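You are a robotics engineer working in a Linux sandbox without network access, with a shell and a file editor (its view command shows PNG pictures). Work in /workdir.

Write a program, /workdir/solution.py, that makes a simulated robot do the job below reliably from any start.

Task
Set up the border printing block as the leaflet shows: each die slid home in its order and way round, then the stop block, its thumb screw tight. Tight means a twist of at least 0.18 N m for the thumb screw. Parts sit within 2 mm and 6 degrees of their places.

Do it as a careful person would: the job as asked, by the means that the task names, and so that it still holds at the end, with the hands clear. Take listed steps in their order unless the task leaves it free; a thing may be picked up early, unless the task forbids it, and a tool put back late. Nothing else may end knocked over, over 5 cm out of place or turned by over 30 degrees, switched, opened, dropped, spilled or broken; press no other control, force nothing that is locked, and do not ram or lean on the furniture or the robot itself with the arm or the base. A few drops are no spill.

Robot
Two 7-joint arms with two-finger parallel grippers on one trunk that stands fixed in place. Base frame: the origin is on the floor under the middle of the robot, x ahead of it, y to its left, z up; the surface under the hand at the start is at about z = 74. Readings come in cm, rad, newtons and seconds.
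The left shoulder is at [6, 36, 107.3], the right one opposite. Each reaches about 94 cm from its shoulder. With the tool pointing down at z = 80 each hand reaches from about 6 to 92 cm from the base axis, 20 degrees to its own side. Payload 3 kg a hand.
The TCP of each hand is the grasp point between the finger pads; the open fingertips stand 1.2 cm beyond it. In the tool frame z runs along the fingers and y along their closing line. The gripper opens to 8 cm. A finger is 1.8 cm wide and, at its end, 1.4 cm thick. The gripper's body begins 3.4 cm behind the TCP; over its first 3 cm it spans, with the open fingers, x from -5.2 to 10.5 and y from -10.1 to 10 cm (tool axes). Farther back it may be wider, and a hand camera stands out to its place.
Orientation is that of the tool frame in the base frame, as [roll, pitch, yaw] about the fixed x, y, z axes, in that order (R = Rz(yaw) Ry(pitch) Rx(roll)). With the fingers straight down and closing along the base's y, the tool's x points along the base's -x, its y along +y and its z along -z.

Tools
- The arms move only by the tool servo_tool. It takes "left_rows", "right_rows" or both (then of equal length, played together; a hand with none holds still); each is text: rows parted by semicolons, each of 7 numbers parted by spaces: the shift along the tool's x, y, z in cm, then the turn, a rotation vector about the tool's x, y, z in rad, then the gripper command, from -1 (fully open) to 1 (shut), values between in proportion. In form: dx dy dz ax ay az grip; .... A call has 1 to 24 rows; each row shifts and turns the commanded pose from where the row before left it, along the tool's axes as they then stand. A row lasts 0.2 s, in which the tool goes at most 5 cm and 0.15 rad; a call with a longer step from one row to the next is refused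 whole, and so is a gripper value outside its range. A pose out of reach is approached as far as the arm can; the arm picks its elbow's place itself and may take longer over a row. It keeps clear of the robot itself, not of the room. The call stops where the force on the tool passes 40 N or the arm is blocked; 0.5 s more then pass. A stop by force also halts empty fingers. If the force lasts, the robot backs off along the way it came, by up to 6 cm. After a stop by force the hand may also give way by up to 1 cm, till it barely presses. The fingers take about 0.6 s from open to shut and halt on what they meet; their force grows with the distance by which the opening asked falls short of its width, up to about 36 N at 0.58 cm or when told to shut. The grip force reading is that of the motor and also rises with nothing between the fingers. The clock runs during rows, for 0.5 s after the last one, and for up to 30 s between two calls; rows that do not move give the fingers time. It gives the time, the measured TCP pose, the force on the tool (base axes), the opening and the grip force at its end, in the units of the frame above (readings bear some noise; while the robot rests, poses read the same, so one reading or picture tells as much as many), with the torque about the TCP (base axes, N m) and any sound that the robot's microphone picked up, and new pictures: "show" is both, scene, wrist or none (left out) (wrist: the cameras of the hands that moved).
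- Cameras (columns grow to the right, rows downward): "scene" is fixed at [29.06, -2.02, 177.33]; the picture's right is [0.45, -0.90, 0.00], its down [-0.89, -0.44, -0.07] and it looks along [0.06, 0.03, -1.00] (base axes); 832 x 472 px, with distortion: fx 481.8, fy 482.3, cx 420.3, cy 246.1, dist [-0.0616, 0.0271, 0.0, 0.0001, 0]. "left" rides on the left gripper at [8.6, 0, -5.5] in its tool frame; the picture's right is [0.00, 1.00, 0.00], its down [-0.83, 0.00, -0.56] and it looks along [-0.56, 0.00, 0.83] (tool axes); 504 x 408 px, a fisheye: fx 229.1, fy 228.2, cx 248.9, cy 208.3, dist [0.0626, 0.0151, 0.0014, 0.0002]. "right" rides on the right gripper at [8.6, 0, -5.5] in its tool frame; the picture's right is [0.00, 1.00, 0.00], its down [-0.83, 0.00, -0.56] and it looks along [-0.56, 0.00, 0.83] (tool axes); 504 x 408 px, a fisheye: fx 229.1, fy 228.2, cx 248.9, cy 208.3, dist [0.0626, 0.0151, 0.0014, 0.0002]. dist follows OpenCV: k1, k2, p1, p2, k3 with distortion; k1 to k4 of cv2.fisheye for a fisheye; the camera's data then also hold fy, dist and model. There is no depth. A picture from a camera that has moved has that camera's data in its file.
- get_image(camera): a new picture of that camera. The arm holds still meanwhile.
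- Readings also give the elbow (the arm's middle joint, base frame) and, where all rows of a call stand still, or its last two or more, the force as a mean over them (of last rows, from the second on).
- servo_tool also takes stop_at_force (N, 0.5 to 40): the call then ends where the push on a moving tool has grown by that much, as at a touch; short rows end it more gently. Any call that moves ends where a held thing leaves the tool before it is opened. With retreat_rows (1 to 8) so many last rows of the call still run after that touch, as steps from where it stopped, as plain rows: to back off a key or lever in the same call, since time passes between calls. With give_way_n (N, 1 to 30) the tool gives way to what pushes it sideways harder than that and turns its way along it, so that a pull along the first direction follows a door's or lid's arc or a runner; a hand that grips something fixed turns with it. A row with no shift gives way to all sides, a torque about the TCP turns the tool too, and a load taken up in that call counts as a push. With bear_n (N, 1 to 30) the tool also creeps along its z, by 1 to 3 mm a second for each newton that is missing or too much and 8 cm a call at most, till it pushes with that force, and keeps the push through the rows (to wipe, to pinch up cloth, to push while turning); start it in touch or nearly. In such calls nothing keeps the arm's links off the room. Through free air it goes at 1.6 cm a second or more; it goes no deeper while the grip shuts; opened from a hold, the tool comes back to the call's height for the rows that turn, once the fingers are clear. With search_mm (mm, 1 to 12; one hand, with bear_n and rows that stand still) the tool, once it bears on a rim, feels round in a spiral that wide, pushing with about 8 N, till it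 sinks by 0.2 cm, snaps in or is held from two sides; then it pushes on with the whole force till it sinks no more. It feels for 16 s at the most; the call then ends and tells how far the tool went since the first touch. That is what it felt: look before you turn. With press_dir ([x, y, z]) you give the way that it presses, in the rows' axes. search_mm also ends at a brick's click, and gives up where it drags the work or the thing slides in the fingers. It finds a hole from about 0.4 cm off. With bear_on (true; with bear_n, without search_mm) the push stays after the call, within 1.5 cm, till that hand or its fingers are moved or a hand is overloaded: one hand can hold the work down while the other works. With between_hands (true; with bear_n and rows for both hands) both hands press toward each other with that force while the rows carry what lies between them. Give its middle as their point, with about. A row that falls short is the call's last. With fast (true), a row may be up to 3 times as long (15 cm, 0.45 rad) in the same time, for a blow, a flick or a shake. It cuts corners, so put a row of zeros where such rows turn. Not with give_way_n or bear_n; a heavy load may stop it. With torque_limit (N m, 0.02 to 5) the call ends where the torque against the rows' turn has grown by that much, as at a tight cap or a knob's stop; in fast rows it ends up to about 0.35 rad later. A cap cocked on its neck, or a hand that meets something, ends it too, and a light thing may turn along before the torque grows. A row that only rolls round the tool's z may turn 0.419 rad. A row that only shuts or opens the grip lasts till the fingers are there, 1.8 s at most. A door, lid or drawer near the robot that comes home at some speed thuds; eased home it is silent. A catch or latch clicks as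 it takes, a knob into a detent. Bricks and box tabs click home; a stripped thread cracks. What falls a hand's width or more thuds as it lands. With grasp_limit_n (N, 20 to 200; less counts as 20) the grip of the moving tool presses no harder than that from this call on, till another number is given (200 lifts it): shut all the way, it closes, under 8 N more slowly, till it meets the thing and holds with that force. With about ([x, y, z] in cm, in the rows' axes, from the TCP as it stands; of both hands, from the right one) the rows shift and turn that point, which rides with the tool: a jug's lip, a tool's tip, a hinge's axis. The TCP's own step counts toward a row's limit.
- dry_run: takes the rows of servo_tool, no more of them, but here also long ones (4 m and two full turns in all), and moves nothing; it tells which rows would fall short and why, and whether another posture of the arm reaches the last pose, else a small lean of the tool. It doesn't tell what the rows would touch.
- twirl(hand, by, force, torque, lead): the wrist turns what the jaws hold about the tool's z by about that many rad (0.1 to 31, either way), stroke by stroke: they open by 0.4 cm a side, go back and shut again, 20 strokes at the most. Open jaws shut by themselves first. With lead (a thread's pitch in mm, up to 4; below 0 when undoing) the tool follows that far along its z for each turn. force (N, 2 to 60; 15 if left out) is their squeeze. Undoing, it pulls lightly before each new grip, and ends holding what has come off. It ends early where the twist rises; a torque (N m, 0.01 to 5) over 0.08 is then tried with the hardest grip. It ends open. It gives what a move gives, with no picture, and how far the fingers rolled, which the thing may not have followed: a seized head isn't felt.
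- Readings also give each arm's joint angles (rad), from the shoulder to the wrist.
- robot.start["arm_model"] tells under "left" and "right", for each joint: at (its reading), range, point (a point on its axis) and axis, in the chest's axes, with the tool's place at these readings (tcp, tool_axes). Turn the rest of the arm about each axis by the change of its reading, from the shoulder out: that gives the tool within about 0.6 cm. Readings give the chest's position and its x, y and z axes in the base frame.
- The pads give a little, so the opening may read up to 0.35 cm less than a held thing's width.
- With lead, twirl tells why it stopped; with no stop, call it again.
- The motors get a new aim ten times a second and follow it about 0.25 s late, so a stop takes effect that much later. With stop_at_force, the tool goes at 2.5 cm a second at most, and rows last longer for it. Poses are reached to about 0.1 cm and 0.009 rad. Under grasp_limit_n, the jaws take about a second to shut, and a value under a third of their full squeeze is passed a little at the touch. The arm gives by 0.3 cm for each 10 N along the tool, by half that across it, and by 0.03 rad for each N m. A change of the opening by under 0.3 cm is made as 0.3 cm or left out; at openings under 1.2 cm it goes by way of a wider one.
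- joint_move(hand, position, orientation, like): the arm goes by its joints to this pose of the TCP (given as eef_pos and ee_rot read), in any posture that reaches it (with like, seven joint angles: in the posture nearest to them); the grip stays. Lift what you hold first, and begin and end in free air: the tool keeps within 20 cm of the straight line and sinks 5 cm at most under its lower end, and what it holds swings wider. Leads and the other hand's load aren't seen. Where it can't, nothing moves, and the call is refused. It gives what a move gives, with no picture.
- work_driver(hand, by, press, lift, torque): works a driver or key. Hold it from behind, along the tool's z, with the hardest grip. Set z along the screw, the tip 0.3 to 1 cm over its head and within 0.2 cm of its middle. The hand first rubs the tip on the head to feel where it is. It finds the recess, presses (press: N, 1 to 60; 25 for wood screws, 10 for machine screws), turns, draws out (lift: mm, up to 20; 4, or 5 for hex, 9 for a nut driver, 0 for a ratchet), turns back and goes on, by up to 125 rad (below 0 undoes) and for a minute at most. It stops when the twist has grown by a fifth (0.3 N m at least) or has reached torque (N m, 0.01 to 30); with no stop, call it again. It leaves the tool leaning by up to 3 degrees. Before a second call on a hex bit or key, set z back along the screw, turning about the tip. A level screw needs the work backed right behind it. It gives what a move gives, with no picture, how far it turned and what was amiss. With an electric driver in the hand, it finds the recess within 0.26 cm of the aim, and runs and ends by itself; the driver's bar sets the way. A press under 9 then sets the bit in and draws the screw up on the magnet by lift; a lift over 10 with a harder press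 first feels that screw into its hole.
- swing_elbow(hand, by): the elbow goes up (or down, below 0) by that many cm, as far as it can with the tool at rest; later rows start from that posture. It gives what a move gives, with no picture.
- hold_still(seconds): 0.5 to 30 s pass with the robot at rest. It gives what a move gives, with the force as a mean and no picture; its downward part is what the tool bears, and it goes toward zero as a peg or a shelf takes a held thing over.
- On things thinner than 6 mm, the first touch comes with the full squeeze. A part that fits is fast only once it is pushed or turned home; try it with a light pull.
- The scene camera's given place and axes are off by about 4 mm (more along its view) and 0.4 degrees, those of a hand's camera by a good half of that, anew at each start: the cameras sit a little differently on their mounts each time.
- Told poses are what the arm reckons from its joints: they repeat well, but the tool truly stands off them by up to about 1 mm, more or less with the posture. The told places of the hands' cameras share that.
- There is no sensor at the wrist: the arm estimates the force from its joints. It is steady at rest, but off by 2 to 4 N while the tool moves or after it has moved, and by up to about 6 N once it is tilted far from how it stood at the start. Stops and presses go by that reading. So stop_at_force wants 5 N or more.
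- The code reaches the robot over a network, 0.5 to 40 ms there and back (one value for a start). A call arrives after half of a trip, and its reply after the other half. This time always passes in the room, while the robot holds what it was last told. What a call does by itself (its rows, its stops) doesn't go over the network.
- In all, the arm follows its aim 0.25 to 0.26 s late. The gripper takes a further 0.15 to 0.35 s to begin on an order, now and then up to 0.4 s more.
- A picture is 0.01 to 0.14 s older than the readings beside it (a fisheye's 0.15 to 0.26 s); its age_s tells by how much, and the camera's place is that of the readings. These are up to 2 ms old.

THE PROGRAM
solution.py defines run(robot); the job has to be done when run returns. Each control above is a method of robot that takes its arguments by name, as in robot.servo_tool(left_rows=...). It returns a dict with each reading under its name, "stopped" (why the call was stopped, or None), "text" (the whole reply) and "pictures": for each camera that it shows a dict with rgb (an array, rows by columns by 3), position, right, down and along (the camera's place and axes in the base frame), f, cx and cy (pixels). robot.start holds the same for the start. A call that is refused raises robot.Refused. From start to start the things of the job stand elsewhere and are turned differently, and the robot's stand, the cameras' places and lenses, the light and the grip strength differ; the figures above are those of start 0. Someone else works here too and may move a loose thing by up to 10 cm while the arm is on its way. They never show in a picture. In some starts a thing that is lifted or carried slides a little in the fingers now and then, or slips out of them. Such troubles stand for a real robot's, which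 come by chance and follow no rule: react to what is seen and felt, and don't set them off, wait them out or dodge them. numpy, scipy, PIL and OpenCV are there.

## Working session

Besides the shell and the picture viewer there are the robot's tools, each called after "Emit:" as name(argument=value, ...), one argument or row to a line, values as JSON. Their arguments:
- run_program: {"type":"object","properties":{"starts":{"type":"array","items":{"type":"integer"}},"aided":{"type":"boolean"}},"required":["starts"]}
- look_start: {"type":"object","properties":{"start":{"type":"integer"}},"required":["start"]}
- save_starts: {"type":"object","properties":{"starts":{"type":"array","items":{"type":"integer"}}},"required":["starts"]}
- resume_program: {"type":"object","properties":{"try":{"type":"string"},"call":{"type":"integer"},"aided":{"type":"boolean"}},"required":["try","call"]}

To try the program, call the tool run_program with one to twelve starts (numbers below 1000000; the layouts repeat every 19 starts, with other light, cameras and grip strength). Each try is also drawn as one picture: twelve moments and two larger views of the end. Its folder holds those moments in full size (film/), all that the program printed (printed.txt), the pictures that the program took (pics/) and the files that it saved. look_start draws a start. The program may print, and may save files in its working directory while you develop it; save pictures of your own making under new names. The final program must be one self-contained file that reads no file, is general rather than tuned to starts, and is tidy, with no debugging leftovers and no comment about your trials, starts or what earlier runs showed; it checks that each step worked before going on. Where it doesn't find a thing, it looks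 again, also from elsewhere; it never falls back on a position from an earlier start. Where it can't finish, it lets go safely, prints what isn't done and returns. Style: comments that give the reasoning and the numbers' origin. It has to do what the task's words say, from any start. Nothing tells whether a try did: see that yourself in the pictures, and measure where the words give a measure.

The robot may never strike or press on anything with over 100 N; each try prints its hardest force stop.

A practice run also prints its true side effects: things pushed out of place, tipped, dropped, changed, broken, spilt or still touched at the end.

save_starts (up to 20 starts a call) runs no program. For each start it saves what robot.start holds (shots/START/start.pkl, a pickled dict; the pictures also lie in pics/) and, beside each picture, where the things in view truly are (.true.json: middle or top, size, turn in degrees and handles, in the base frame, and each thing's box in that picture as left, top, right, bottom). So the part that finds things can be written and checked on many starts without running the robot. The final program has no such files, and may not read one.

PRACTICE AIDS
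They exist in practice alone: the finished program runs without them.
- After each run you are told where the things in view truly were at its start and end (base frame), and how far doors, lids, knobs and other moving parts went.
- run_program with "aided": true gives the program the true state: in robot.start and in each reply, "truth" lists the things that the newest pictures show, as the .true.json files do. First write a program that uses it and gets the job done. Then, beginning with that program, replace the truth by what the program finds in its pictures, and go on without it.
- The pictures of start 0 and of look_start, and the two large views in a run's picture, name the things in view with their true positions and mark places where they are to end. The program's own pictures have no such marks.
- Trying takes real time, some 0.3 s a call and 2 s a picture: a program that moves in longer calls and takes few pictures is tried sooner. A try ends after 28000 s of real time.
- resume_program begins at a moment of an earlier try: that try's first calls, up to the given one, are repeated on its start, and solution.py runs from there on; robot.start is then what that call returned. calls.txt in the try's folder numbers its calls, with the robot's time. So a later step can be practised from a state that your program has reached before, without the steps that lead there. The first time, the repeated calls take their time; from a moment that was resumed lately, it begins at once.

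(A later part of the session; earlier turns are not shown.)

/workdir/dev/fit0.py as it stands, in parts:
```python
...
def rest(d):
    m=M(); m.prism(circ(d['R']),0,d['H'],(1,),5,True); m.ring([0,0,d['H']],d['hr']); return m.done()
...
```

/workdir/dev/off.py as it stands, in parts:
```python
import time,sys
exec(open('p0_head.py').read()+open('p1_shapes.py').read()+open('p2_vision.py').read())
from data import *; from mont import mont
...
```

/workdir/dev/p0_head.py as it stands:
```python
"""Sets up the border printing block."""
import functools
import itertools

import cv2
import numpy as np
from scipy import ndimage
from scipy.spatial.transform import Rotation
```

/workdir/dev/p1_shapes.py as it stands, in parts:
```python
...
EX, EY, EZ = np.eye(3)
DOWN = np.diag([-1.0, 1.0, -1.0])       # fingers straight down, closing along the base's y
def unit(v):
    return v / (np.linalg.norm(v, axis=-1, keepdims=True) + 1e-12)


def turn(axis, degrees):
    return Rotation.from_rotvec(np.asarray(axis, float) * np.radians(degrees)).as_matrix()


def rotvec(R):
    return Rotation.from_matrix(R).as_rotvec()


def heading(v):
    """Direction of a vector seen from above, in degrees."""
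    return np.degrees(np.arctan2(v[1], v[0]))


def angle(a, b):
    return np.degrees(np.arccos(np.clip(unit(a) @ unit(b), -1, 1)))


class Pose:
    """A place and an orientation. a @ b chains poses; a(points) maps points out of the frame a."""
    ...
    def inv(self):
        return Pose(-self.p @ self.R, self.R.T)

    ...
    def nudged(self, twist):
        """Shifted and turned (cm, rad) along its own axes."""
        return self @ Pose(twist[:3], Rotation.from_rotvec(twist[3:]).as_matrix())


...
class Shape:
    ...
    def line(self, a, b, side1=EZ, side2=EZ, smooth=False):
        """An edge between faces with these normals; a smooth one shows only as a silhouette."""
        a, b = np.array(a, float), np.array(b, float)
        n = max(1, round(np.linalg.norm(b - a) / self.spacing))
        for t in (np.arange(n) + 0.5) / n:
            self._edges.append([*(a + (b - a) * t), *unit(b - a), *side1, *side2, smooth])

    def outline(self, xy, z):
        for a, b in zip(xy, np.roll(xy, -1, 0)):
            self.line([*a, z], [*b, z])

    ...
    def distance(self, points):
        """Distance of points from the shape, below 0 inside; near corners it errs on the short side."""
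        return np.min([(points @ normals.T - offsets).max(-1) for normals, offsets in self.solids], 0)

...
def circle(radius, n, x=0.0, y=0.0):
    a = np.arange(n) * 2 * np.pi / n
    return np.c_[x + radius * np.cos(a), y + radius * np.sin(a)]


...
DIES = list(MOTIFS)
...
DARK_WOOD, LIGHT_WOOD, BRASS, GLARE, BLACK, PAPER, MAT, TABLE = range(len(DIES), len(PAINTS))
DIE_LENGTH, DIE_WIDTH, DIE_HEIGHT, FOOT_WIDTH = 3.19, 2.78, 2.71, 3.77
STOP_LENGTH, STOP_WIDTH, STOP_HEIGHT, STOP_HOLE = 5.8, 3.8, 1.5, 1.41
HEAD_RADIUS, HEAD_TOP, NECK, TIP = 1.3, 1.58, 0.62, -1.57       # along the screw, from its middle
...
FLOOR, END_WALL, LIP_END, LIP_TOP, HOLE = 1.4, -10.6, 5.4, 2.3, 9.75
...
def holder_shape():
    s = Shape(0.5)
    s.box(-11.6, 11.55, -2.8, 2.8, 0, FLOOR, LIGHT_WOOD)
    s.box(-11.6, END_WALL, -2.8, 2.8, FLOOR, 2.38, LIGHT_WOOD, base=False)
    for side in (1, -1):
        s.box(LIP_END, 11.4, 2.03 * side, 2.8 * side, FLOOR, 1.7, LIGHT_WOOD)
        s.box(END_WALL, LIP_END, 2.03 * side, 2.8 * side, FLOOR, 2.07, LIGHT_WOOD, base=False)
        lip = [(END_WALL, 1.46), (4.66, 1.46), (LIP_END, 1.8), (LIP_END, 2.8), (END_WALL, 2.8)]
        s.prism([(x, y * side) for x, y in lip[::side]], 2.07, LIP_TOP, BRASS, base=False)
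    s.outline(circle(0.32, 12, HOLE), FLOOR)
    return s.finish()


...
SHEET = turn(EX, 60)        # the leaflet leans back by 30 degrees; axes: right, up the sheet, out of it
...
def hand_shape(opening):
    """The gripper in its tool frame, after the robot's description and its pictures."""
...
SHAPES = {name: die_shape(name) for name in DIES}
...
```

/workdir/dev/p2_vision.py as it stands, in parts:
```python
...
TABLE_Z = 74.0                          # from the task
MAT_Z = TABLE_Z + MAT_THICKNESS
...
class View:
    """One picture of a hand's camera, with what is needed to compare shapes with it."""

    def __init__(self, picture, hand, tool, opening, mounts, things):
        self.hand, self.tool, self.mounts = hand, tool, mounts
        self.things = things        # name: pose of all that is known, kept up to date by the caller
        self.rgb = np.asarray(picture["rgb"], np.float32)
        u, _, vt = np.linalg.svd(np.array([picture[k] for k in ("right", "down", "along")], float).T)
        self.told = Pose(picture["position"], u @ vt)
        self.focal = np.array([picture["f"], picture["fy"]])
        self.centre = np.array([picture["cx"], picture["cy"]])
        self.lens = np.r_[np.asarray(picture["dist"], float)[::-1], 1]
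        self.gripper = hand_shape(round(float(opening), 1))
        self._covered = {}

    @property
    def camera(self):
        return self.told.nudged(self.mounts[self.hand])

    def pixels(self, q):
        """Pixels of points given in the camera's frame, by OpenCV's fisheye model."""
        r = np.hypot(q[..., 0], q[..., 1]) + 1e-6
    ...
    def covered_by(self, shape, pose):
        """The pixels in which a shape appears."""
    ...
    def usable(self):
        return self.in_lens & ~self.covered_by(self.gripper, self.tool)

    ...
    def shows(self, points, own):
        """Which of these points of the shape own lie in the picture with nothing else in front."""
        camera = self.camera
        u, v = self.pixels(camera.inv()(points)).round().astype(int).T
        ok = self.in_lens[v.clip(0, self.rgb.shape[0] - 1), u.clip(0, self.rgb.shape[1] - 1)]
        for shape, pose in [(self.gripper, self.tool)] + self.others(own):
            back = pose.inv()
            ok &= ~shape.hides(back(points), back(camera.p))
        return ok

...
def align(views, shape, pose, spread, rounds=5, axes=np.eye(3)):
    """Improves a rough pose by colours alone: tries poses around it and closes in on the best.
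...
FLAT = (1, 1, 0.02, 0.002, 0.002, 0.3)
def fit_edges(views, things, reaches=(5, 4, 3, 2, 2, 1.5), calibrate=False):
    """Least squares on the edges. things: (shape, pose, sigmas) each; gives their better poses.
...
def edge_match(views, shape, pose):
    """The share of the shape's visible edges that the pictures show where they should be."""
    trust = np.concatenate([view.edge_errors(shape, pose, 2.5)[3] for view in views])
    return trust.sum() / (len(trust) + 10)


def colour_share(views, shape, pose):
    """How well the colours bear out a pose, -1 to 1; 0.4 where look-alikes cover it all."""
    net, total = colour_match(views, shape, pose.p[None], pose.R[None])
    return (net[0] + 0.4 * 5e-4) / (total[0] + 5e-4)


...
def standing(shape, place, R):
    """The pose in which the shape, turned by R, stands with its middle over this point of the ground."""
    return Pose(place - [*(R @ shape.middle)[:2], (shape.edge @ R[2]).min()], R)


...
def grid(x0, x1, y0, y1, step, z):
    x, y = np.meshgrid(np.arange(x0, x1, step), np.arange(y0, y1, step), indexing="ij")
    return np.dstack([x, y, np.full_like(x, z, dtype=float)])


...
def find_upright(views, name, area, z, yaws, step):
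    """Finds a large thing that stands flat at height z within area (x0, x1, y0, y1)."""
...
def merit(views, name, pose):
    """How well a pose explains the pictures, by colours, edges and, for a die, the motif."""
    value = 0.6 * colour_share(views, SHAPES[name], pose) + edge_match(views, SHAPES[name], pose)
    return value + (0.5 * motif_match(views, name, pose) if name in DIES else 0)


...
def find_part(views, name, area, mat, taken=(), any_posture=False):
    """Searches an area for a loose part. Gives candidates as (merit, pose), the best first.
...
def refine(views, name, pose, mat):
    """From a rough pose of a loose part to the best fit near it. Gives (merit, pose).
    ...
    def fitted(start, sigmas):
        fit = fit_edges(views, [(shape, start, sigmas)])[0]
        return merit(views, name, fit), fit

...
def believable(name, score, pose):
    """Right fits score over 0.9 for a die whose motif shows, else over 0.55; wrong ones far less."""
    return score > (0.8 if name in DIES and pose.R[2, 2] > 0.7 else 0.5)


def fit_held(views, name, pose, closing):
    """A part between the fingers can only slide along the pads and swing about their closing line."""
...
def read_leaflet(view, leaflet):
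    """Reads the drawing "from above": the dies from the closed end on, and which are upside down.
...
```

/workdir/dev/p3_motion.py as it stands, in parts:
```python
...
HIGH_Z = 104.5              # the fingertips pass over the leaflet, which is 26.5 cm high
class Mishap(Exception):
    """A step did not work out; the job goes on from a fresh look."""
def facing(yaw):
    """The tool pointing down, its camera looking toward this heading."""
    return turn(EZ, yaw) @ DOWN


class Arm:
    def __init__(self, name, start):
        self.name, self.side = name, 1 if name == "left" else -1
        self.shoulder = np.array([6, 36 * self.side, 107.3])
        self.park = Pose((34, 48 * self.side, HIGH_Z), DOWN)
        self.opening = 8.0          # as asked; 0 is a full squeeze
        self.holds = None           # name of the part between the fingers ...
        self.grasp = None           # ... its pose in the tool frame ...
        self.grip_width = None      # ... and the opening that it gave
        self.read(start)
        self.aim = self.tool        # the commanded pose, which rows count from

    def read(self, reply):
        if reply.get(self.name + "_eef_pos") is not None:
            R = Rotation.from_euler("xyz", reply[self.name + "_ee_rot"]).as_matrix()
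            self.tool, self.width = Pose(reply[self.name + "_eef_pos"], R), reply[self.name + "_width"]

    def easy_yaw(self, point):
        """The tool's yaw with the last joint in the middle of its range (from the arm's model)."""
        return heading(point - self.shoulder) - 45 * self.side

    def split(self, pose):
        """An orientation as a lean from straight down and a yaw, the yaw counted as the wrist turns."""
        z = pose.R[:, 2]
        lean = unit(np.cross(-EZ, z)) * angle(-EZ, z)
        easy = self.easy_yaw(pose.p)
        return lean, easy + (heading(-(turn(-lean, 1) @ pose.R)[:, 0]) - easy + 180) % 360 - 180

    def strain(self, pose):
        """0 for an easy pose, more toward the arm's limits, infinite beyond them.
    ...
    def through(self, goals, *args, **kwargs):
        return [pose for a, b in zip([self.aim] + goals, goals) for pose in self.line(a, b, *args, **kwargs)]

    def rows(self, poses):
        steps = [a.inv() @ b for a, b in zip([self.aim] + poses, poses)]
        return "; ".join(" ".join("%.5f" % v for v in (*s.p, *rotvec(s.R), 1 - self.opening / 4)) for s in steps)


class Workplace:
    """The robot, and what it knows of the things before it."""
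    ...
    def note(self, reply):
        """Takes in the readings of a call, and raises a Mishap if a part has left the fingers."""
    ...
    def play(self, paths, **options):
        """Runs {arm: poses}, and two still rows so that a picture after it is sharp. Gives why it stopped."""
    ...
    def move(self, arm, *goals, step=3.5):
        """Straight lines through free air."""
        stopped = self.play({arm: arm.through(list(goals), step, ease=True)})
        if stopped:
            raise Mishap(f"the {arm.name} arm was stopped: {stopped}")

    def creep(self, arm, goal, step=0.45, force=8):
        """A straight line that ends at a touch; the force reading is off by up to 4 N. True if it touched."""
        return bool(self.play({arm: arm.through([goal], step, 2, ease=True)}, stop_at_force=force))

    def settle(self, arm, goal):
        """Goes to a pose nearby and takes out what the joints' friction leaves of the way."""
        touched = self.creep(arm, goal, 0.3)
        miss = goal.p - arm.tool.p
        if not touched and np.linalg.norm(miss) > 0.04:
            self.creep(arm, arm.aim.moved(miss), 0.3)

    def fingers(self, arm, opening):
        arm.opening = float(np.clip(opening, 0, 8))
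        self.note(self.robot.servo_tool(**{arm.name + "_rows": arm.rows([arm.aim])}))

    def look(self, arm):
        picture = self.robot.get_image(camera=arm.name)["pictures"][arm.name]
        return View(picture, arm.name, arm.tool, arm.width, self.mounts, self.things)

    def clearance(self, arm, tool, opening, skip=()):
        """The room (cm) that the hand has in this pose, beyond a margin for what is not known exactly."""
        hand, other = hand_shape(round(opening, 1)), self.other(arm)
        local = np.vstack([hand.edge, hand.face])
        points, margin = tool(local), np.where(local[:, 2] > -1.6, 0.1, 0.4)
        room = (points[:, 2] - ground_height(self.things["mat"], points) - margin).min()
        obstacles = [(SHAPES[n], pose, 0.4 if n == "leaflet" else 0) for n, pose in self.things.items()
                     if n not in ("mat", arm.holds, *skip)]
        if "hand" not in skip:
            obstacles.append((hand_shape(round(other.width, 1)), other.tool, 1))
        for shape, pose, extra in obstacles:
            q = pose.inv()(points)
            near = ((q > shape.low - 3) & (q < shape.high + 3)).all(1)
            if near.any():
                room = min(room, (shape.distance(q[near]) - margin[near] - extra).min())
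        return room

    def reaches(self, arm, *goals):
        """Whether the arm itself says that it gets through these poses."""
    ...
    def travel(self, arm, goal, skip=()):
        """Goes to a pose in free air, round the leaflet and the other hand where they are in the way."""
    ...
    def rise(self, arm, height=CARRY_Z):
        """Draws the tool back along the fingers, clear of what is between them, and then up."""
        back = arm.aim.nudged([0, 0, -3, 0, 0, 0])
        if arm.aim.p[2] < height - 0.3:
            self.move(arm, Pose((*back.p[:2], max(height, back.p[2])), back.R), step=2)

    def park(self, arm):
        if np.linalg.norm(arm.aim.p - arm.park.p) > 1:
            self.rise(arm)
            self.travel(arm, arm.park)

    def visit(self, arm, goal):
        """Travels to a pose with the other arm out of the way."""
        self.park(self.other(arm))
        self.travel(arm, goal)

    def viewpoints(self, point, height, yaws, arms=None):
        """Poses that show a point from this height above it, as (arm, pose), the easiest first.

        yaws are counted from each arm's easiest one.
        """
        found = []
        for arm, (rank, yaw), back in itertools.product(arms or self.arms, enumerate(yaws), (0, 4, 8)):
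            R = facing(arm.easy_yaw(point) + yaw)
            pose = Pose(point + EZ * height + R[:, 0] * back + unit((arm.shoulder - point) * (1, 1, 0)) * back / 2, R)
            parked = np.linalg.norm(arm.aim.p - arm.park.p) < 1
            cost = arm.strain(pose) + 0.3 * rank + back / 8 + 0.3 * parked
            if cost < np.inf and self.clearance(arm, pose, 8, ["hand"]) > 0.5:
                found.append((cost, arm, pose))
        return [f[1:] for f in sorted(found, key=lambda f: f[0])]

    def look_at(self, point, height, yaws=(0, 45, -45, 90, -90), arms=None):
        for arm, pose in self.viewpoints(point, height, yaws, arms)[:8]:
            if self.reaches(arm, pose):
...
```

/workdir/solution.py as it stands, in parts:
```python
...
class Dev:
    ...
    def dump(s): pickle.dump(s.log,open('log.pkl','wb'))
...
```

```bash
cd /workdir/dev; python - <<'E'
s=open('p1_shapes.py').read()
s=s.replace('''2.07, LIP_TOP, BRASS, base=False)
''','''2.07, LIP_TOP, BRASS, base=False)
        for x in (-9.2, -2.6, 4.0):     # rivets
            s.outline(circle(0.18, 8, x, 2.4 * side), LIP_TOP + 0.03)
''')
open('p1_shapes.py','w').write(s)
s=open('p2_vision.py').read()
s=s.replace("def __init__(self, picture, hand, tool, opening, mounts, things):","def __init__(self, picture, hand, grippers, mounts, things):")
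s=s.replace("self.hand, self.tool, self.mounts = hand, tool, mounts\n","self.hand, self.mounts = hand, mounts\n        self.grippers = grippers    # (shape, pose) of both hands\n")
s=s.replace("        self.gripper = hand_shape(round(float(opening), 1))\n        self._covered = {}\n",'''        self._covered = {}

    def forget(self):
        """Drops what was worked out before the mat or the camera's seat was known."""
        self._covered = {}
        for name in ("rays", "usable", "colour", "evidence"):
            self.__dict__.pop(name, None)
''')
s=s.replace("return self.in_lens & ~self.covered_by(self.gripper, self.tool)","return self.in_lens & ~np.any([self.covered_by(*gripper) for gripper in self.grippers], 0)")
s=s.replace("[(self.gripper, self.tool)] + self.others(own)","self.grippers + self.others(own)")
open('p2_vision.py','w').write(s)
s=open('p3_motion.py').read()
s=s.replace("Pose((34, 48 * self.side, HIGH_Z), DOWN)","Pose((34, 50 * self.side, HIGH_Z), facing(-55 * self.side))     # watching the work")
s=s.replace("        return View(picture, arm.name, arm.tool, arm.width, self.mounts, self.things)","        return View(picture, arm.name, [(a.shape(), a.tool) for a in self.arms], self.mounts, self.things)")
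s=s.replace('''    def easy_yaw(self''','''    def shape(self):
        return hand_shape(round(float(self.width), 1))

    def easy_yaw(self''')
s=s.replace("(hand_shape(round(other.width, 1)), other.tool, 1)","(other.shape(), other.tool, 1)")
s=s.replace('''        points, margin = tool(local), np.where(local[:, 2] > -1.6, 0.1, 0.4)
''','''        if arm.holds and arm.holds not in skip:
            local = np.vstack([local, arm.grasp(SHAPES[arm.holds].edge)])
        points, margin = tool(local), np.where(local[:, 2] > -1.6, 0.1, 0.4)
''')
s=s.replace('''        back = arm.aim.nudged([0, 0, -3, 0, 0, 0])
        if arm.aim.p[2] < height - 0.3:
            self.move(arm, Pose((*back.p[:2], max(height, back.p[2])), back.R), step=2)
''','''        back = arm.aim @ Pose(-2.5 * EZ)
        if arm.aim.p[2] < height - 0.3:
            self.move(arm, back, back.moved(EZ * max(height - back.p[2], 0)), step=2)
''')
a=s.index("    def viewpoints")
s=s[:a]+'''    def look_at(self, point, height, yaws=None, arms=None):
        """Takes a picture of a point from about this height above it, with the first of the yaws that suits."""
        found = []
        for arm in arms or self.arms:
            choice = yaws or arm.easy_yaw(point) + np.array([0, 45, -45, 90, -90])
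            for (rank, yaw), back in itertools.product(enumerate(choice), (0, 4, 8)):
                R = facing(yaw)
                pose = Pose(point + EZ * height + (R[:, 0] + unit((arm.shoulder - point) * (1, 1, 0)) / 2) * back, R)
                cost = arm.strain(pose) + 0.5 * rank + back / 5 + 0.4 * arm.parked()
                found.append((cost, arm, pose))
        for cost, arm, pose in sorted(found, key=lambda f: f[0]):
            if cost < np.inf and self.clearance(arm, pose, 8, ["hand"]) > 0.5:
                self.park(self.other(arm))
                if self.reaches(arm, pose):
                    self.travel(arm, pose)
                    return self.look(arm)
        raise Mishap("there is no place to look from")
'''
s=s.replace("        if np.linalg.norm(arm.aim.p - arm.park.p) > 1:","        if not arm.parked():")
s=s.replace('''    def shape(self):''','''    def parked(self):
        return np.linalg.norm(self.aim.p - self.park.p) < 1

    def shape(self):''')
open('p3_motion.py','w').write(s)
s=open('p0_head.py').read()
s=s.replace("import functools","import collections\nimport functools")
open('p0_head.py','w').write(s)
E
cat > p4_job.py <<'E'


# --------------------------------------------------------------------------------------------------
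# Finding, taking and putting down loose parts
# --------------------------------------------------------------------------------------------------

PARTS = DIES + ["stop", "screw"]
HOVER = 4.5     # cm behind a grasp: the fingertips clear the part, and the camera has it close

# tool: the tool's pose in the part's frame. direct: the part can go into the holder in this grasp.
Grasp = collections.namedtuple("Grasp", "tool width cost direct")
Plan = collections.namedtuple("Plan", "arm part grasp opening direct")


def tool_axes(closing, approach):
    return np.column_stack([np.cross(closing, approach), closing, approach])


def grasps(name, pose):
    """The ways to take a part that lies in this pose, upright or leaning about the closing line."""
    down = -pose.R[2]
    if name == "screw" and abs(down[2]) < 0.7:
        # Lying: across the shank, 0.6 cm clear of the head, or else from end to end.
        across = unit(np.cross(down, EZ))
        seats = [(turn(EZ, roll) @ across, -0.9 * EZ, 0.25 + abs(roll) / 30, 0.54, abs(roll) / 15)
                 for roll in (0, 10, -10)] + [(EZ, 0 * EZ, 0.45, HEAD_TOP - TIP, 1)]
    elif name == "screw":
        # Standing on its head: by the shank. Standing in a hole: by the head's rim.
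        seat = (-1.2 * EZ, 0, 0.54) if down[2] > 0 else (NECK * EZ, 1.35, 2 * HEAD_RADIUS)
        seats = [(turn(EZ, yaw) @ EY, *seat, 0) for yaw in range(0, 180, 45)]
    elif name == "stop":
        # The fingertips end 0.55 cm over its underside, and so over the bay's walls.
        seats = [(EY, 0 * EZ, 1.0, STOP_WIDTH, 0), (EX, 0 * EZ, 1.0, STOP_LENGTH, 0.5)]
    else:
        # The fingertips end 1.35 cm over its foot, and so 0.45 cm over the holder's lips.
        seats = [(EY, 1.85 * EZ, 0.7, DIE_WIDTH, 0), (EX, 1.6 * EZ, 0.7, DIE_LENGTH, 0.2)]
    for (axis, point, back, width, cost), sign in itertools.product(seats, (1, -1)):
        if abs(axis @ down) > 0.5:
            continue
        faces = [a for a in (*np.eye(3), *-np.eye(3)) if abs(a @ axis) < 0.1]
        square = max(faces, key=lambda a: a @ down)
        if name == "screw" and abs(down[2]) < 0.7:
            square = unit(down) if axis is EZ else unit(np.cross(EZ, axis))
            square = unit(square - axis * (square @ axis))
        for lean in (0, 15, -15, 30, -30, 45, -45):
            R = tool_axes(sign * axis, turn(axis, lean) @ square)
            if name == "screw":     # the other hand needs the head free, and no camera beside it
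                direct = lean == 0 and axis is not EZ and R[2, 0] < 0.5
            else:
                direct = abs(lean) <= 15 and axis is EY and square[2] < -0.5
            yield Grasp(Pose(point - R[:, 2] * (back + abs(lean) / 150), R), width, cost + abs(lean) / 12, direct)


class Bench(Workplace):
    """Finds the things on the table and handles the loose ones."""

    def overview(self, nearer=0):
        """Both hands pass over the table side by side, above everything, and take eight pictures."""
        views = []
        for x, y in ((58, 10), (58, -10), (38, -10), (38, 10)):
            goals = {arm: Pose((x - nearer, y + 20 * arm.side, HIGH_Z), DOWN) for arm in self.arms}
            self.play({arm: arm.through([goal], 4, ease=True) for arm, goal in goals.items()})
            views += [self.look(arm) for arm in self.arms]
        self.play({arm: arm.through([arm.park], 4, ease=True) for arm in self.arms})
        return views

    def surroundings(self, point=None, reach=14):
        """The area (x0, x1, y0, y1) around a point, or around the whole mat."""
        corners = self.things["mat"](SHAPES["mat"].edge) if point is None else np.array([point])
        (x0, y0, _), (x1, y1, _) = corners.min(0) - reach, corners.max(0) + reach
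        return x0, x1, y0, y1

    def find_fixtures(self):
        """Finds the mat, the leaflet, the holder and the screw rest. Gives the pictures."""
        for nearer in (0, 6, -6):
            views = self.overview(nearer)
            self.things.clear()
            for name, z, yaws, step in (("mat", MAT_Z, range(0, 180, 10), 3),
                                        ("leaflet", TABLE_Z, range(-140, -35, 10), 2.5),
                                        ("holder", MAT_Z, range(0, 360, 15), 2),
                                        ("rest", MAT_Z, [0], 1.5)):
                area = (30, 80, -30, 30) if name == "mat" else self.surroundings(reach=24 * (name == "leaflet"))
                pose = find_upright(views, name, area, z, yaws, step)
                if pose is not None and colour_share(views, SHAPES[name], pose) > 0.15:
                    self.things[name] = pose
                if "mat" not in self.things:
                    break
                if name == "mat":
                    for view in views:
                        view.forget()
            if {"leaflet", "holder"} <= set(self.things):
                return views
        raise Mishap("the mat, the leaflet or the holder is not to be seen")

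    def track_holder(self, views, sigmas=FLAT, pushed=0):
        """Updates the holder's pose. pushed: how far it may have been shoved toward its closed end."""
        shape, last = SHAPES["holder"], self.things["holder"]

        def best(starts):
            fits = [fit_edges(views, [(shape, start, sigmas)])[0] for start in starts]
            scores = [merit(views, "holder", fit) + 0.01 * (i == 0) for i, fit in enumerate(fits)]
            return max(scores), fits[int(np.argmax(scores))]

        starts = [last @ Pose(-x * EX) for x in np.arange(0, pushed + 0.5, 0.4)]
        score, pose = best(starts + [align(views, shape, last, (0.5, 0.5, 0, 0, 0, 0.03))])
        if score < 0.5:
            yaws = heading(last.R[:, 0]) + np.arange(-45, 50, 10)
            moved = find_upright(views, "holder", self.surroundings(last.p), MAT_Z, yaws, 1.5)
            score, pose = best([pose] + [moved] * (moved is not None))
        if score < 0.35:
            raise Mishap("the holder is not where it was")
        for name in self.fitted:        # what is in it goes along
            self.things[name] = pose @ last.inv() @ self.things[name]
        self.things["holder"] = pose
        return pose

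    def calibrate(self, arm):
        """Finds how the camera sits on the hand, from how the holder seems to shift as the hand turns."""
        for _ in range(3):
            self.mounts[arm.name] = np.zeros(6)
            views, seen = [], []
            for yaw in (-80, 0, 80):
                point = self.things["holder"].p
                yaws = list(arm.easy_yaw(point) + yaw + np.array([0, 20, -20]))
                views.append(self.look_at(point + EZ * FLOOR, 10, yaws, [arm]))
                seen.append(self.track_holder(views[-1:], (1, 1, 0.5, 0.002, 0.002, 0.3)).p - EZ * MAT_Z)
            A = np.vstack([np.hstack([np.eye(3)[:, :2], -view.told.R]) for view in views])
            x = np.linalg.lstsq(A, np.concatenate(seen), rcond=0.05)[0]
            holder = Pose((*x[:2], MAT_Z), turn(EZ, heading(self.things["holder"].R[:, 0])))
            if np.abs(A @ x - np.concatenate(seen)).max() < 0.3:        # else it was moved meanwhile
                self.mounts[arm.name][:3] = x[2:]
                self.things["holder"] = fit_edges(views, [(SHAPES["holder"], holder, FLAT)], calibrate=True)[0]
                return
        raise Mishap(f"the {arm.name} camera's pictures do not agree")

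    def spot(self, name, views, area):
        """Searches pictures for a part, first as it usually lies, and notes it if it is there."""
        self.things.pop(name, None)
        taken = [pose(SHAPES[n].middle) for n, pose in self.things.items() if n in PARTS]
        for any_posture in (False, True):
            found = find_part(views, name, area, self.things["mat"], taken, any_posture)
            if found and believable(name, *found[0]):
                self.things[name] = found[0][1]
                return True
        return False

    def search(self, name):
        """Looks for a lost part: over the whole table from above, then patch by patch from close by."""
        for arm in self.arms:
            self.park(arm)
        views = self.overview()
        self.track_holder(views)
        for other in PARTS:     # they may have moved too, and would be mistaken for it
            if other != name and other not in self.fitted:
                self.spot(other, views, self.surroundings(reach=9))
        if self.spot(name, views, self.surroundings()):
            return
        for y, x in itertools.product((-10, 10), (-28, -9, 9, 28)):
            point = self.things["mat"]((x * np.sign(y), y, 0))
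            views = [self.look_at(point, height, yaws) for height, yaws in ((14, None), (12, [90, -90, 0]))]
            if self.spot(name, views, self.surroundings(point, 17)):
                return
        raise Mishap(f"the {name} is not to be found")

    def track(self, name, views):
        """Updates a part's pose. False if it is no longer about where it was."""
        last = self.things[name]
        _, pose = refine(views, name, last, self.things["mat"])
        if believable(name, merit(views[-1:], name, pose), pose):
            self.things[name] = pose
            return True
        self.spot(name, views[-1:], self.surroundings(last.p))
        return False

    def free_place(self, arm, name, grasp, tumbled):
        """Where the tool can put a part down on the mat so that it is easy to take next time.

        The part goes down upright, or leaning so little that it falls upright. A tumbled die that
        cannot be righted in one go is laid on its side.
        """
        holder, shape = self.things["holder"], SHAPES[name]
        upright = holder.R
        if name == "screw":     # as it lay; lying, so that it would roll along the mat
            approach = grasp.R[2, 2]
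            upright = tool_axes(EY, EZ * -1) @ grasp.R if abs(approach) > 0.7 else None
            if upright is None:
                axis = unit(grasp.R[:, 2] * (1, 1, 1))
                down = unit(EZ - axis * axis[2])
                upright = np.column_stack([np.cross(-EZ, EX), -EZ, EX]) @ np.column_stack(
                    [np.cross(down, axis), down, axis]).T @ grasp.R
        others = [(SHAPES[n], pose.inv()) for n, pose in self.things.items() if n not in (name, "mat")]
        places = self.things["mat"](grid(-26, 27, -11.5, 12, 2.3, 0).reshape(-1, 3))
        room = np.min([s.distance(back(places + EZ)) for s, back in others], 0).clip(None, 8)
        away = np.linalg.norm(places - holder.p * (1, 0, 1) + 8 * EX, axis=1)
        places = places[np.argsort(away - 6 * room)][:12]
        leans = [0, 15, -15, 28, -28] * (name != "screw") or [0]
        for lean, yaw in itertools.product(leans + [90, -90, 110, -110] * tumbled, (0, 45, -45, 90, -90, 180)):
            R = turn(EZ, yaw) @ upright @ turn(grasp.R[1], lean)
            for place in places:
                tool = standing(shape, place + 0.05 * EZ, R) @ grasp.inv()
                if angle(tool.R[:, 2], -EZ) < 62 and arm.strain(tool) < 2.5:
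                    if self.clearance(arm, tool, 7, [name, "hand"]) > -0.05:
                        return tool
        return None

    def plan(self, name, onward):
        """Chooses the hand and the grasp. onward(arm, grasp): the tool's poses at the holder, or None.

        Where no grasp serves both here and there, the part is first put down in a better place.
        """
        lying, options = self.things[name], []
        for pose in [lying] + [lying @ Pose(R=turn(EZ, 180))] * (name == "sun"):
            for arm, grasp in itertools.product(self.arms, grasps(name, pose)):
                cost = arm.strain(pose @ grasp.tool) + grasp.cost + 0.4 * arm.parked()
                later = onward(arm, grasp.tool) if grasp.direct else None
                if later is not None:
                    options.append((cost + max(map(arm.strain, later), default=0), arm, pose, grasp, later))
                options.append((cost + 6, arm, pose, grasp, None))
        for cost, arm, pose, grasp, later in sorted(options, key=lambda o: o[0]):
            tool, direct = pose @ grasp.tool, later is not None
            hover = tool @ Pose(-HOVER * EZ)
            if cost == np.inf or angle(tool.R[:, 2], -EZ) > 58:
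                continue
            opening = next((w for w in (min(grasp.width + 2.4, 8), grasp.width + 1.2)
                            if min(self.clearance(arm, p, w, [name, "hand"]) for p in (tool, hover)) > 0), None)
            if opening is None:
                continue
            if not direct:
                place = self.free_place(arm, name, grasp.tool.inv(), name in DIES and pose.R[2, 2] < -0.5)
                if place is None:
                    continue
                later = [place]
            self.park(self.other(arm))
            if self.reaches(arm, hover, tool, hover, *later):
                return Plan(arm, pose, grasp, opening, direct)
        return None

    def approach(self, name, onward):
        """Measures a part from two sides and ends with a hand right over it. Gives the plan."""
        for _ in range(6):
            if name not in self.things:
                self.search(name)
            plan, yaws = self.plan(name, onward), None
            if plan:
                tool = plan.part @ plan.grasp.tool
                yaw = plan.arm.split(tool)[1]
                yaws = list(yaw + np.sign(plan.arm.easy_yaw(tool.p) - yaw + 1e-6) * np.array([50, 90, 20, -50, 140]))
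            views = [self.look_at(self.things[name](SHAPES[name].middle), 11, yaws, plan and [plan.arm])]
            if not self.track(name, views):
                continue
            for _ in range(3):
                plan = self.plan(name, onward)
                if plan is None:
                    raise Mishap(f"no hand gets at the {name}")
                hover = plan.part @ plan.grasp.tool @ Pose(-HOVER * EZ)
                off = plan.arm.aim.inv() @ hover
                plan.arm.opening = plan.opening
                if len(views) > 1 and np.linalg.norm(off.p) < 1.5 and np.linalg.norm(rotvec(off.R)) < 0.3:
                    self.move(plan.arm, hover, step=1)
                    return plan
                self.visit(plan.arm, hover)
                views.append(self.look(plan.arm))
                if not self.track(name, views):
                    break
        raise Mishap(f"the {name} does not stay where it is seen")

    def grip(self, arm, name, grasp):
        """Shuts the fingers. The pads give, so the opening reads up to 0.35 cm under the part's width."""
        self.fingers(arm, 0)
        if not -0.4 < arm.width - grasp.width < 0.2:
            self.fingers(arm, max(arm.width, grasp.width) + 1.2)
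            raise Mishap(f"the fingers did not close on the {name}")
        arm.holds, arm.grasp, arm.grip_width = name, grasp.tool.inv(), arm.width
        self.things[name] = arm.tool @ arm.grasp

    def take(self, name, plan):
        tool = plan.part @ plan.grasp.tool
        if self.creep(plan.arm, tool) and np.linalg.norm(plan.arm.tool.p - tool.p) > 0.25:
            raise Mishap(f"the hand met something on its way down to the {name}")
        self.grip(plan.arm, name, plan.grasp)

    def check_grasp(self, arm, view=None):
        """Measures how the part sits in the fingers, as it may have slid. Gives the picture."""
        view = view or self.look(arm)
        score, pose = fit_held([view], arm.holds, self.things[arm.holds], arm.tool.R)
        if score < 0.4:
            raise Mishap(f"the {arm.holds} sits badly in the fingers")
        self.things[arm.holds], arm.grasp = pose, arm.tool.inv() @ pose
        return view

    def let_go(self, arm):
        arm.holds = None
        self.fingers(arm, arm.width + 1.4)
        self.rise(arm)

    def put_down(self, arm):
        """Sets what the hand holds on a free part of the mat."""
        name = arm.holds
        tool = self.free_place(arm, name, arm.grasp, name in DIES)
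        if tool is None:
            raise Mishap(f"there is no place to put the {name} down")
        self.visit(arm, tool.moved(EZ * 6))
        self.move(arm, tool.moved(EZ * 1.2), step=1.5)
        self.creep(arm, tool, 0.2, 6)
        self.let_go(arm)


# --------------------------------------------------------------------------------------------------
# The job
# --------------------------------------------------------------------------------------------------

BAY = 8.2                           # where a die is set into the bay, 1.2 cm short of the lips
STOP_PLACE = HOLE - STOP_HOLE       # its hole over the thread; it then just touches the lips
SCREW_SEAT = FLOOR + STOP_HEIGHT - NECK     # the screw's middle with its head on the stop block


class Job(Bench):
    def __init__(self, robot):
        super().__init__(robot)
        self.fitted = []        # the parts that are in their places
        self.places = {}        # each part's place in the holder's frame

    def prepare(self):
        views = self.find_fixtures()
        for arm in self.arms:
            self.calibrate(arm)
        for slot, (name, flipped) in enumerate(self.read_order()):
            self.places[name] = Pose((END_WALL + (slot + 0.5) * DIE_LENGTH, 0, FLOOR), turn(EZ, 180 * flipped))
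        self.places["stop"] = Pose((STOP_PLACE, 0, FLOOR + STOP_HEIGHT / 2))
        self.places["screw"] = Pose((HOLE, 0, SCREW_SEAT))
        for view in views:
            view.forget()
        for name in PARTS:
            self.spot(name, views, self.surroundings(reach=9))

    def read_order(self):
        for height, yaw in ((13, 0), (17, 20), (11, -20), (20, 0)):
            leaflet = self.things["leaflet"]
            facing_it = heading(leaflet.R[:, 1]) + yaw
            view = self.look_at(leaflet(SHEET @ (9, 4.85, 0)), height, [facing_it])
            order = read_leaflet(view, leaflet)
            if order:
                print("The leaflet shows:", ", ".join(n + " (upside down)" * flipped for n, flipped in order))
                return order
        raise Mishap("the leaflet cannot be read")

    def in_holder(self, name):
        return self.things["holder"].inv() @ self.things[name]

    def misfit(self, name):
        """How far a part is from its place: the shift in the holder's axes (cm) and the turn (degrees)."""
        pose, place = self.in_holder(name), self.places[name]
        turned = angle(pose.R[:, 2], EZ)
        if name != "screw":
            along = angle(pose.R[:, 0], place.R[:, 0])
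            turned = max(turned, min(along, 180 - along) if name == "sun" else along)
        return pose.p - place.p, turned

    def in_channel(self, name):
        """Whether a die stands on the holder's floor the right way round, ready to slide."""
        shift, turned = self.misfit(name)
        return turned < 10 and abs(shift[1]) < 0.4 and abs(shift[2]) < 0.5 and self.in_holder(name).p[0] < 11

    def sight(self, arm):
        """Measures the held part and the holder in one picture, so that the camera's errors cancel."""
        self.track_holder([self.check_grasp(arm)])

    def aligned(self, arm, place):
        """The tool's pose that has the held part in this place of the holder."""
        return self.things["holder"] @ place @ arm.grasp.inv()

    def lower(self, arm, place):
        """Brings the held part over a place in the bay and sets it down there."""
        self.track_holder([self.look(self.other(arm))]) if self.other(arm).parked() else None
        for height in (4.3, 1.5):       # over the dies; then just over the lips
            for _ in range(3):
                goal = self.aligned(arm, place).moved(EZ * height)
                self.visit(arm, goal) if height > 4 else self.move(arm, goal, step=1)
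                self.sight(arm)
                if np.linalg.norm(self.aligned(arm, place).p + EZ * height - arm.tool.p) < 0.6:
                    break
        goal = self.aligned(arm, place)
        if self.clearance(arm, goal, arm.width + 0.8, [arm.holds]) < -0.1:
            raise Mishap(f"the {arm.holds} has slid too far in the fingers")
        self.settle(arm, goal.moved(EZ * 0.7))
        self.creep(arm, arm.aim.moved(EZ * -0.67), 0.15, 6)
        if arm.tool.p[2] - goal.p[2] > 0.25:
            raise Mishap(f"the {arm.holds} does not go down into the bay")

    def inspect(self, names):
        """Looks at the holder from above and measures these parts in it."""
        point = np.mean([self.things[name].p for name in names] + [self.things["holder"].p], 0)
        arm = min(self.arms, key=Arm.parked)
        yaw = arm.split(arm.aim)[1]
        view = self.look_at(point, 10, [yaw, arm.easy_yaw(point)], [arm])
        self.track_holder([view], pushed=0.4)
        level = (0.3, 0.1, 0.1, 0.02, 0.02, 0.1)
        for name in names:
            shape, last = SHAPES[name], self.things[name]
            starts = [last.moved(self.things["holder"].R[:, 0] * x) for x in (0, 0.3, -0.3, 0.6)]
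            fits = [fit_edges([view], [(shape, start, level)])[0] for start in starts]
            self.things[name] = max(fits, key=lambda fit: merit([view], name, fit))
            if not believable(name, merit([view], name, self.things[name]) + 0.1, self.things[name]):
                self.track(name, [view])

    def is_home(self, name):
        """The task allows 2 mm and 6 degrees; the pictures are good to about 0.7 mm."""
        if name not in self.things:
            return False
        shift, turned = self.misfit(name)
        return abs(shift[0]) < 0.13 and abs(shift[1]) < 0.17 and abs(shift[2]) < 0.25 and turned < 5

    def fit_die(self, name):
        place = self.places[name]
        bay = Pose((BAY, 0, FLOOR), place.R)

        def onward(arm, tool):
            stops = [place] if self.in_channel(name) else [bay, place]
            return [self.things["holder"] @ stop @ tool for stop in stops]

        plan = self.approach(name, onward)
        arm, sliding = plan.arm, self.in_channel(name)
        if sliding and not plan.direct and self.in_holder(name).p[0] < LIP_END + DIE_LENGTH / 2:
            raise Mishap(f"no hand can slide the {name} on")
        self.take(name, plan)
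        if not (sliding and plan.direct):
            self.rise(arm)
            self.check_grasp(arm)
            if not plan.direct:
                return self.put_down(arm)
            self.lower(arm, bay)
            # Let go and gripped anew, the die stands flat on the floor however it hung in the fingers.
            arm.holds = None
            self.fingers(arm, DIE_WIDTH + 0.7)
            self.creep(arm, self.things["holder"] @ bay @ plan.grasp.tool, 0.3)
            self.grip(arm, name, plan.grasp)
        self.slide(arm, place)
        self.let_go(arm)
        self.inspect([name])

    def slide(self, arm, place):
        """Slides the held die along the channel and 2 mm beyond its place.

        The holder is loose and gives way to 1 N, so neither the end nor a jam can be felt. The 2 mm
        shove it along, which makes sure of the end, and pictures on the way show a jam.
        """
        self.sight(arm)
        for _ in range(8):
            holder, x = self.things["holder"], self.in_holder(arm.holds).p[0]
            now = holder.inv() @ arm.tool
            tool = (Pose((x, 0, FLOOR), place.R) @ arm.grasp.inv())
            tool = Pose((now.p[0], tool.p[1], now.p[2]), turn(EZ, heading(tool.R[:, 1]) - heading(now.R[:, 1])) @ now.R)
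            self.settle(arm, holder @ tool)
            left = x - place.p[0] + 0.2
            stretch = min(left, 3.4 if x > LIP_END else 7.5)
            if self.creep(arm, arm.aim.moved(-holder.R[:, 0] * stretch), 0.45, 10):
                raise Mishap(f"the {arm.holds} sticks in the channel")
            if stretch == left:
                return
            self.track_holder([self.check_grasp(arm), self.look(self.other(arm))], pushed=stretch)
            if (holder.inv() @ self.things["holder"]).p[0] < -0.8:
                raise Mishap(f"the {arm.holds} drags the holder along")

    def fit_stop(self, name):
        place = self.places[name]
        plan = self.approach(name, lambda arm, tool: [self.things["holder"] @ place @ tool])
        arm = plan.arm
        self.take(name, plan)
        self.rise(arm)
        self.check_grasp(arm)
        if not plan.direct:
            return self.put_down(arm)
        # It goes down 3.5 mm clear of the last die and is then pushed up to it.
        self.lower(arm, place.moved(0.35 * EX))
        self.creep(arm, arm.aim.moved(self.things["holder"].R[:, 0] * -0.48), 0.15)
        self.let_go(arm)
        self.inspect([name])

    def hand_over(self, giver, taker):
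        """The giver, holding the shank, offers the head; the taker grips it along its fingers."""
        grasp = Grasp(Pose((NECK + 1.35) * EZ, DOWN), 2 * HEAD_RADIUS, 0, True)
        lean = 90 - angle(giver.grasp.R[:, 2], EZ) / 2      # both lean alike, cameras down and outward

        def poses(height):
            point = np.array([self.things["holder"].p[0] - 10, np.clip(self.things["holder"].p[1], -4, 4), height])
            R = turn(EX, -giver.side * lean) @ facing(-90 * giver.side)
            return Pose(point - R @ giver.grasp.p, R)

        def meeting(screw):
            axis = screw.R[:, 2]
            closing = unit(facing(-90 * taker.side)[:, 1] - axis * (facing(-90 * taker.side)[:, 1] @ axis))
            return Pose(screw(grasp.tool.p), tool_axes(closing, -axis))

        offers = [poses(z) for z in np.arange(MAT_Z + 7, MAT_Z + 22, 1.5)]
        offer = next((o for o in offers if self.clearance(giver, o, 1) > 0.8
                      and self.clearance(taker, meeting(o @ giver.grasp), 5, ["hand", "screw"]) > 0.8), offers[-1])
        self.visit(giver, offer)
        self.check_grasp(giver)
        taker.opening = 5
        self.travel(taker, meeting(self.things["screw"]) @ Pose(-9 * EZ))
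        self.move(taker, meeting(self.things["screw"]) @ Pose(-2.2 * EZ), step=1.5)
        self.check_grasp(giver)
        views = [self.look(taker)]
        screw = fit_edges(views, [(SHAPES["screw"], self.things["screw"], (0.2, 0.2, 0.15, 0.02, 0.02, 0.01))])[0]
        self.move(taker, meeting(screw) @ Pose(-2 * EZ), step=1)
        self.creep(taker, meeting(screw), 0.3)
        self.grip(taker, "screw", grasp)
        giver.holds = None
        self.fingers(giver, 2.5)
        self.move(giver, giver.aim @ Pose(-2.5 * EZ), (giver.aim @ Pose(-8 * EZ)).moved(EY * 4 * giver.side), step=2)
        self.park(giver)

    def hold_holder(self, arm):
        """Grips the holder at its closed end, the camera outward, so that it cannot turn with the screw."""
        arm.opening = 8
        seat = Pose((-10, 0, 1.75), DOWN)
        self.travel(arm, (self.things["holder"] @ seat).moved(EZ * 6.5))
        self.track_holder([self.look(arm)])
        self.move(arm, (self.things["holder"] @ seat).moved(EZ * 4), step=1.5)
        self.creep(arm, self.things["holder"] @ seat)
        self.fingers(arm, 0)
        if abs(arm.width - 5.6) > 0.4:
            raise Mishap("the fingers did not close on the holder")

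    def fit_screw(self, name):
        driver = min(self.arms, key=lambda arm: -arm.side * self.things["holder"].R[1, 0])
        helper = self.other(driver)
        grasp = Grasp(Pose((NECK + 1.35) * EZ, turn(EZ, 180) @ DOWN), 2 * HEAD_RADIUS, 0, True)

        def onward(arm, tool):
            return [] if (arm is driver) == (tool.p[2] > NECK) else None

        plan = self.approach(name, onward)
        self.take(name, plan)
        self.rise(plan.arm)
        self.check_grasp(plan.arm)
        if not plan.direct:
            return self.put_down(plan.arm)
        if plan.arm is helper:
            self.hand_over(helper, driver)
        self.check_grasp(driver)

        def over_hole(hole, depth):
            """The tool's pose that has the screw upright, its tip this deep under the stop block's top."""
            R = self.things["holder"].R @ grasp.tool.R
            axis = R @ driver.grasp.R[:, 2]
            R = turn(unit(np.cross(axis, EZ)), angle(axis, EZ)) @ R
            return Pose(np.r_[hole[:2], MAT_Z + FLOOR + STOP_HEIGHT - depth] - R @ driver.grasp(TIP * EZ), R)

        def stop_hole():
            return self.things["stop"](STOP_HOLE * EX)

        self.visit(driver, over_hole(stop_hole(), -3))
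        self.hold_holder(helper)
        for depth in (-3, -0.7):
            self.move(driver, over_hole(stop_hole(), depth), step=1)
            view = self.check_grasp(driver)
            self.track_holder([view])
            self.things["stop"] = fit_edges([view], [(SHAPES["stop"], self.things["stop"], (0.1, 0.1, 0.03, 0.003, 0.003, 0.03))])[0]
        self.settle(driver, over_hole(stop_hole(), -0.35))
        self.creep(driver, driver.aim.moved(-1.1 * EZ), 0.15, 6)
        print("depth", over_hole(stop_hole(), 0).p[2] - driver.tool.p[2])
        if over_hole(stop_hole(), 0).p[2] - driver.tool.p[2] < 0.4:
            self.note(self.robot.servo_tool(**{driver.name + "_rows": driver.rows([driver.aim] * 3)}, bear_n=8, search_mm=3))
            driver.aim = driver.tool
        self.creep(driver, over_hole(self.things["holder"](HOLE * EX), STOP_HEIGHT + 0.4), 0.15, 6)
        print("depth", over_hole(stop_hole(), 0).p[2] - driver.tool.p[2])
        driver.holds = None
        for _ in range(6):
            reply = self.robot.twirl(hand=driver.name, by=12.5, force=15, torque=0.3, lead=1.0)
            self.note(reply)
            driver.aim, driver.opening = driver.tool, driver.width
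            print(reply["stopped"], driver.tool.p.round(2), reply["text"][:200])
            if "torque" in (reply["stopped"] or ""):
                break
        self.let_go(driver)
        self.let_go(helper)
        self.park(helper)
        self.inspect([name])

    def recover(self):
        """After a mishap: frees the hands and lifts them clear."""
        for arm in self.arms:
            if arm.holds and self.things[arm.holds].p[2] > MAT_Z + FLOOR + 1:
                self.rise(arm)
                self.put_down(arm)
            else:
                self.let_go(arm)

    def run(self):
        self.prepare()
        for name in self.places:
            step = self.fit_die if name in DIES else self.fit_stop if name == "stop" else self.fit_screw
            for _ in range(8):
                try:
                    step(name)
                except Mishap as mishap:
                    print("Trying again:", mishap)
                    self.recover()
                if self.is_home(name):
                    self.fitted.append(name)
                    break
            else:
                return
        for arm in self.arms:
            self.park(arm)


def run(robot):
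    Job(robot).run()
E
cat > tail.py <<'E'


# ---- development hooks ----
import pickle, sys, traceback, time
_LOG = []; _T = {}; _clock = [0]; _out = open('dev.txt', 'w'); _ncall = [0]
_NM = {'stop block':'stop','thumb screw':'screw','die holder':'holder','screw rest':'rest','grey project board':'mat','printing block leaflet':'leaflet'}
def dbg(*a):
    print('[%d %.0f]' % (_ncall[0], _clock[0]), *a, file=_out, flush=True)
def _f(v, n=2): return np.round(v, n).tolist()
def _ps(p): return '%s %s' % (_f(p.p), _f(Rotation.from_matrix(p.R).as_euler('ZYX', degrees=True), 1))
class _R:
    def __init__(s, r): s.r = r; s.start = r.start; s.Refused = r.Refused
    def __getattr__(s, n):
        f = getattr(s.r, n)
        def g(**k):
            o = f(**k); _ncall[0] += 1
            if o.get('clock') is not None: _clock[0] = o['clock']
            for t in o.get('truth', []) or []: _T[_NM.get(t['name'], t['name'].split()[0])] = t
            if o.get('stopped'): dbg('STOPPED', n, o['stopped'], {k: v for k, v in o.items() if 'ft_force' in k or 'width' in k})
            if 'sound' in o.get('text', '') or 'heard' in o.get('text', ''): dbg('SOUND', [l for l in o['text'].split('\n') if 'sound' in l or 'heard' in l])
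            if n == 'dry_run' and 'fall short' in str([k for k, v in o.items() if v]): dbg('dry', o['text'][:160])
            if n == 'twirl' or 'search_mm' in k: dbg(n, o['text'].replace('\n', ' | ')[:900])
            return o
        return g
def _wrap(cls, name, after=None):
    f = getattr(cls, name)
    def g(self, *a, **k):
        t = time.process_time(); r = f(self, *a, **k)
        dbg(name, after(self, r, *a, **k) if after else '', '(%.1fs)' % (time.process_time() - t))
        return r
    setattr(cls, name, g)
def _err(s, n):
    if n not in s.things: return n + ' unknown'
    p = s.things[n]; o = '%s %s' % (n, _ps(p))
    if n in _T:
        c = p(SHAPES[n].middle * (n != 'screw')); o += ' ERR %s yaw %s tilt %s' % (_f(c - _T[n]['centre']), _T[n]['yaw'], _T[n]['tilt'])
    return o
_look = Workplace.look
def look(self, arm):
    v = _look(self, arm)
    _LOG.append(dict(call=_ncall[0], hand=arm.name, rgb=cv2.imencode('.png', np.uint8(v.rgb), [16, 1])[1], told=(v.told.p, v.told.R), focal=v.focal, centre=v.centre, lens=v.lens,
                     tools=[(a.tool.p, a.tool.R, a.width) for a in self.arms], mounts={k: m.copy() for k, m in self.mounts.items()},
                     things={n: (p.p, p.R) for n, p in self.things.items()}, truth=dict(_T), holds=arm.holds, by=sys._getframe(1).f_code.co_name + '<' + sys._getframe(2).f_code.co_name))
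    v.index = len(_LOG) - 1
    return v
Workplace.look = look
_wrap(Bench, 'calibrate', lambda s, r, arm: _f(s.mounts[arm.name], 3))
_wrap(Bench, 'track_holder', lambda s, r, views, *a, **k: 'v%d ' % views[0].index + _err(s, 'holder') + ' c %.2f e %.2f' % (colour_share(views, SHAPES['holder'], r), edge_match(views, SHAPES['holder'], r)))
_wrap(Bench, 'spot', lambda s, r, n, views, area: 'v%d ' % views[0].index + _err(s, n) + (' %.2f' % merit(views, n, s.things[n]) if r else ''))
_wrap(Bench, 'track', lambda s, r, n, views: 'v%d %s ' % (views[-1].index, r) + _err(s, n) + (' %.2f' % merit(views[-1:], n, s.things[n]) if n in s.things else ''))
_wrap(Bench, 'plan', lambda s, r, n, o: r and '%s %s direct %s cost %.1f open %.1f tool %s' % (n, r.arm.name, r.direct, r.grasp.cost, r.opening, _ps(r.part @ r.grasp.tool)))
_wrap(Bench, 'grip', lambda s, r, arm, n, g: '%s %.2f' % (n, arm.width))
_wrap(Bench, 'check_grasp', lambda s, r, arm, *a: 'v%d %s %s m %.2f e %.2f' % (r.index, arm.holds, _ps(arm.grasp), merit([r], arm.holds, s.things[arm.holds]), edge_match([r], SHAPES[arm.holds], s.things[arm.holds])))
_wrap(Bench, 'put_down'); _wrap(Bench, 'search'); _wrap(Job, 'recover'); _wrap(Job, 'hand_over'); _wrap(Job, 'hold_holder')
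_wrap(Job, 'inspect', lambda s, r, names: ' '.join('%s %s %.1f' % (n, _f(s.misfit(n)[0]), s.misfit(n)[1]) for n in names if n in s.things))
_print = print
def print(*a, **k):
    if 'file' not in k: dbg('PRINT', *a)
    _print(*a, **k)
_run = run
def run(robot):
    try:
        _run(_R(robot))
    except Exception:
        print(traceback.format_exc()[-900:])
    finally:
        pickle.dump(_LOG, open('views.pkl', 'wb')); print('clock', _clock[0], 'calls', _ncall[0], 'views', len(_LOG))
E
cat > build.sh <<'E'
cd /workdir/dev
if [ "$1" = final ]; then cat p0_head.py p1_shapes.py p2_vision.py p3_motion.py p4_job.py > ../solution.py; else cat p0_head.py p1_shapes.py p2_vision.py p3_motion.py p4_job.py tail.py > ../solution.py; fi
cd /tmp && python -c "exec(open('/workdir/solution.py').read())" && wc -l /workdir/solution.py
E
sh build.sh
```

```text
1710 /workdir/solution.py
```

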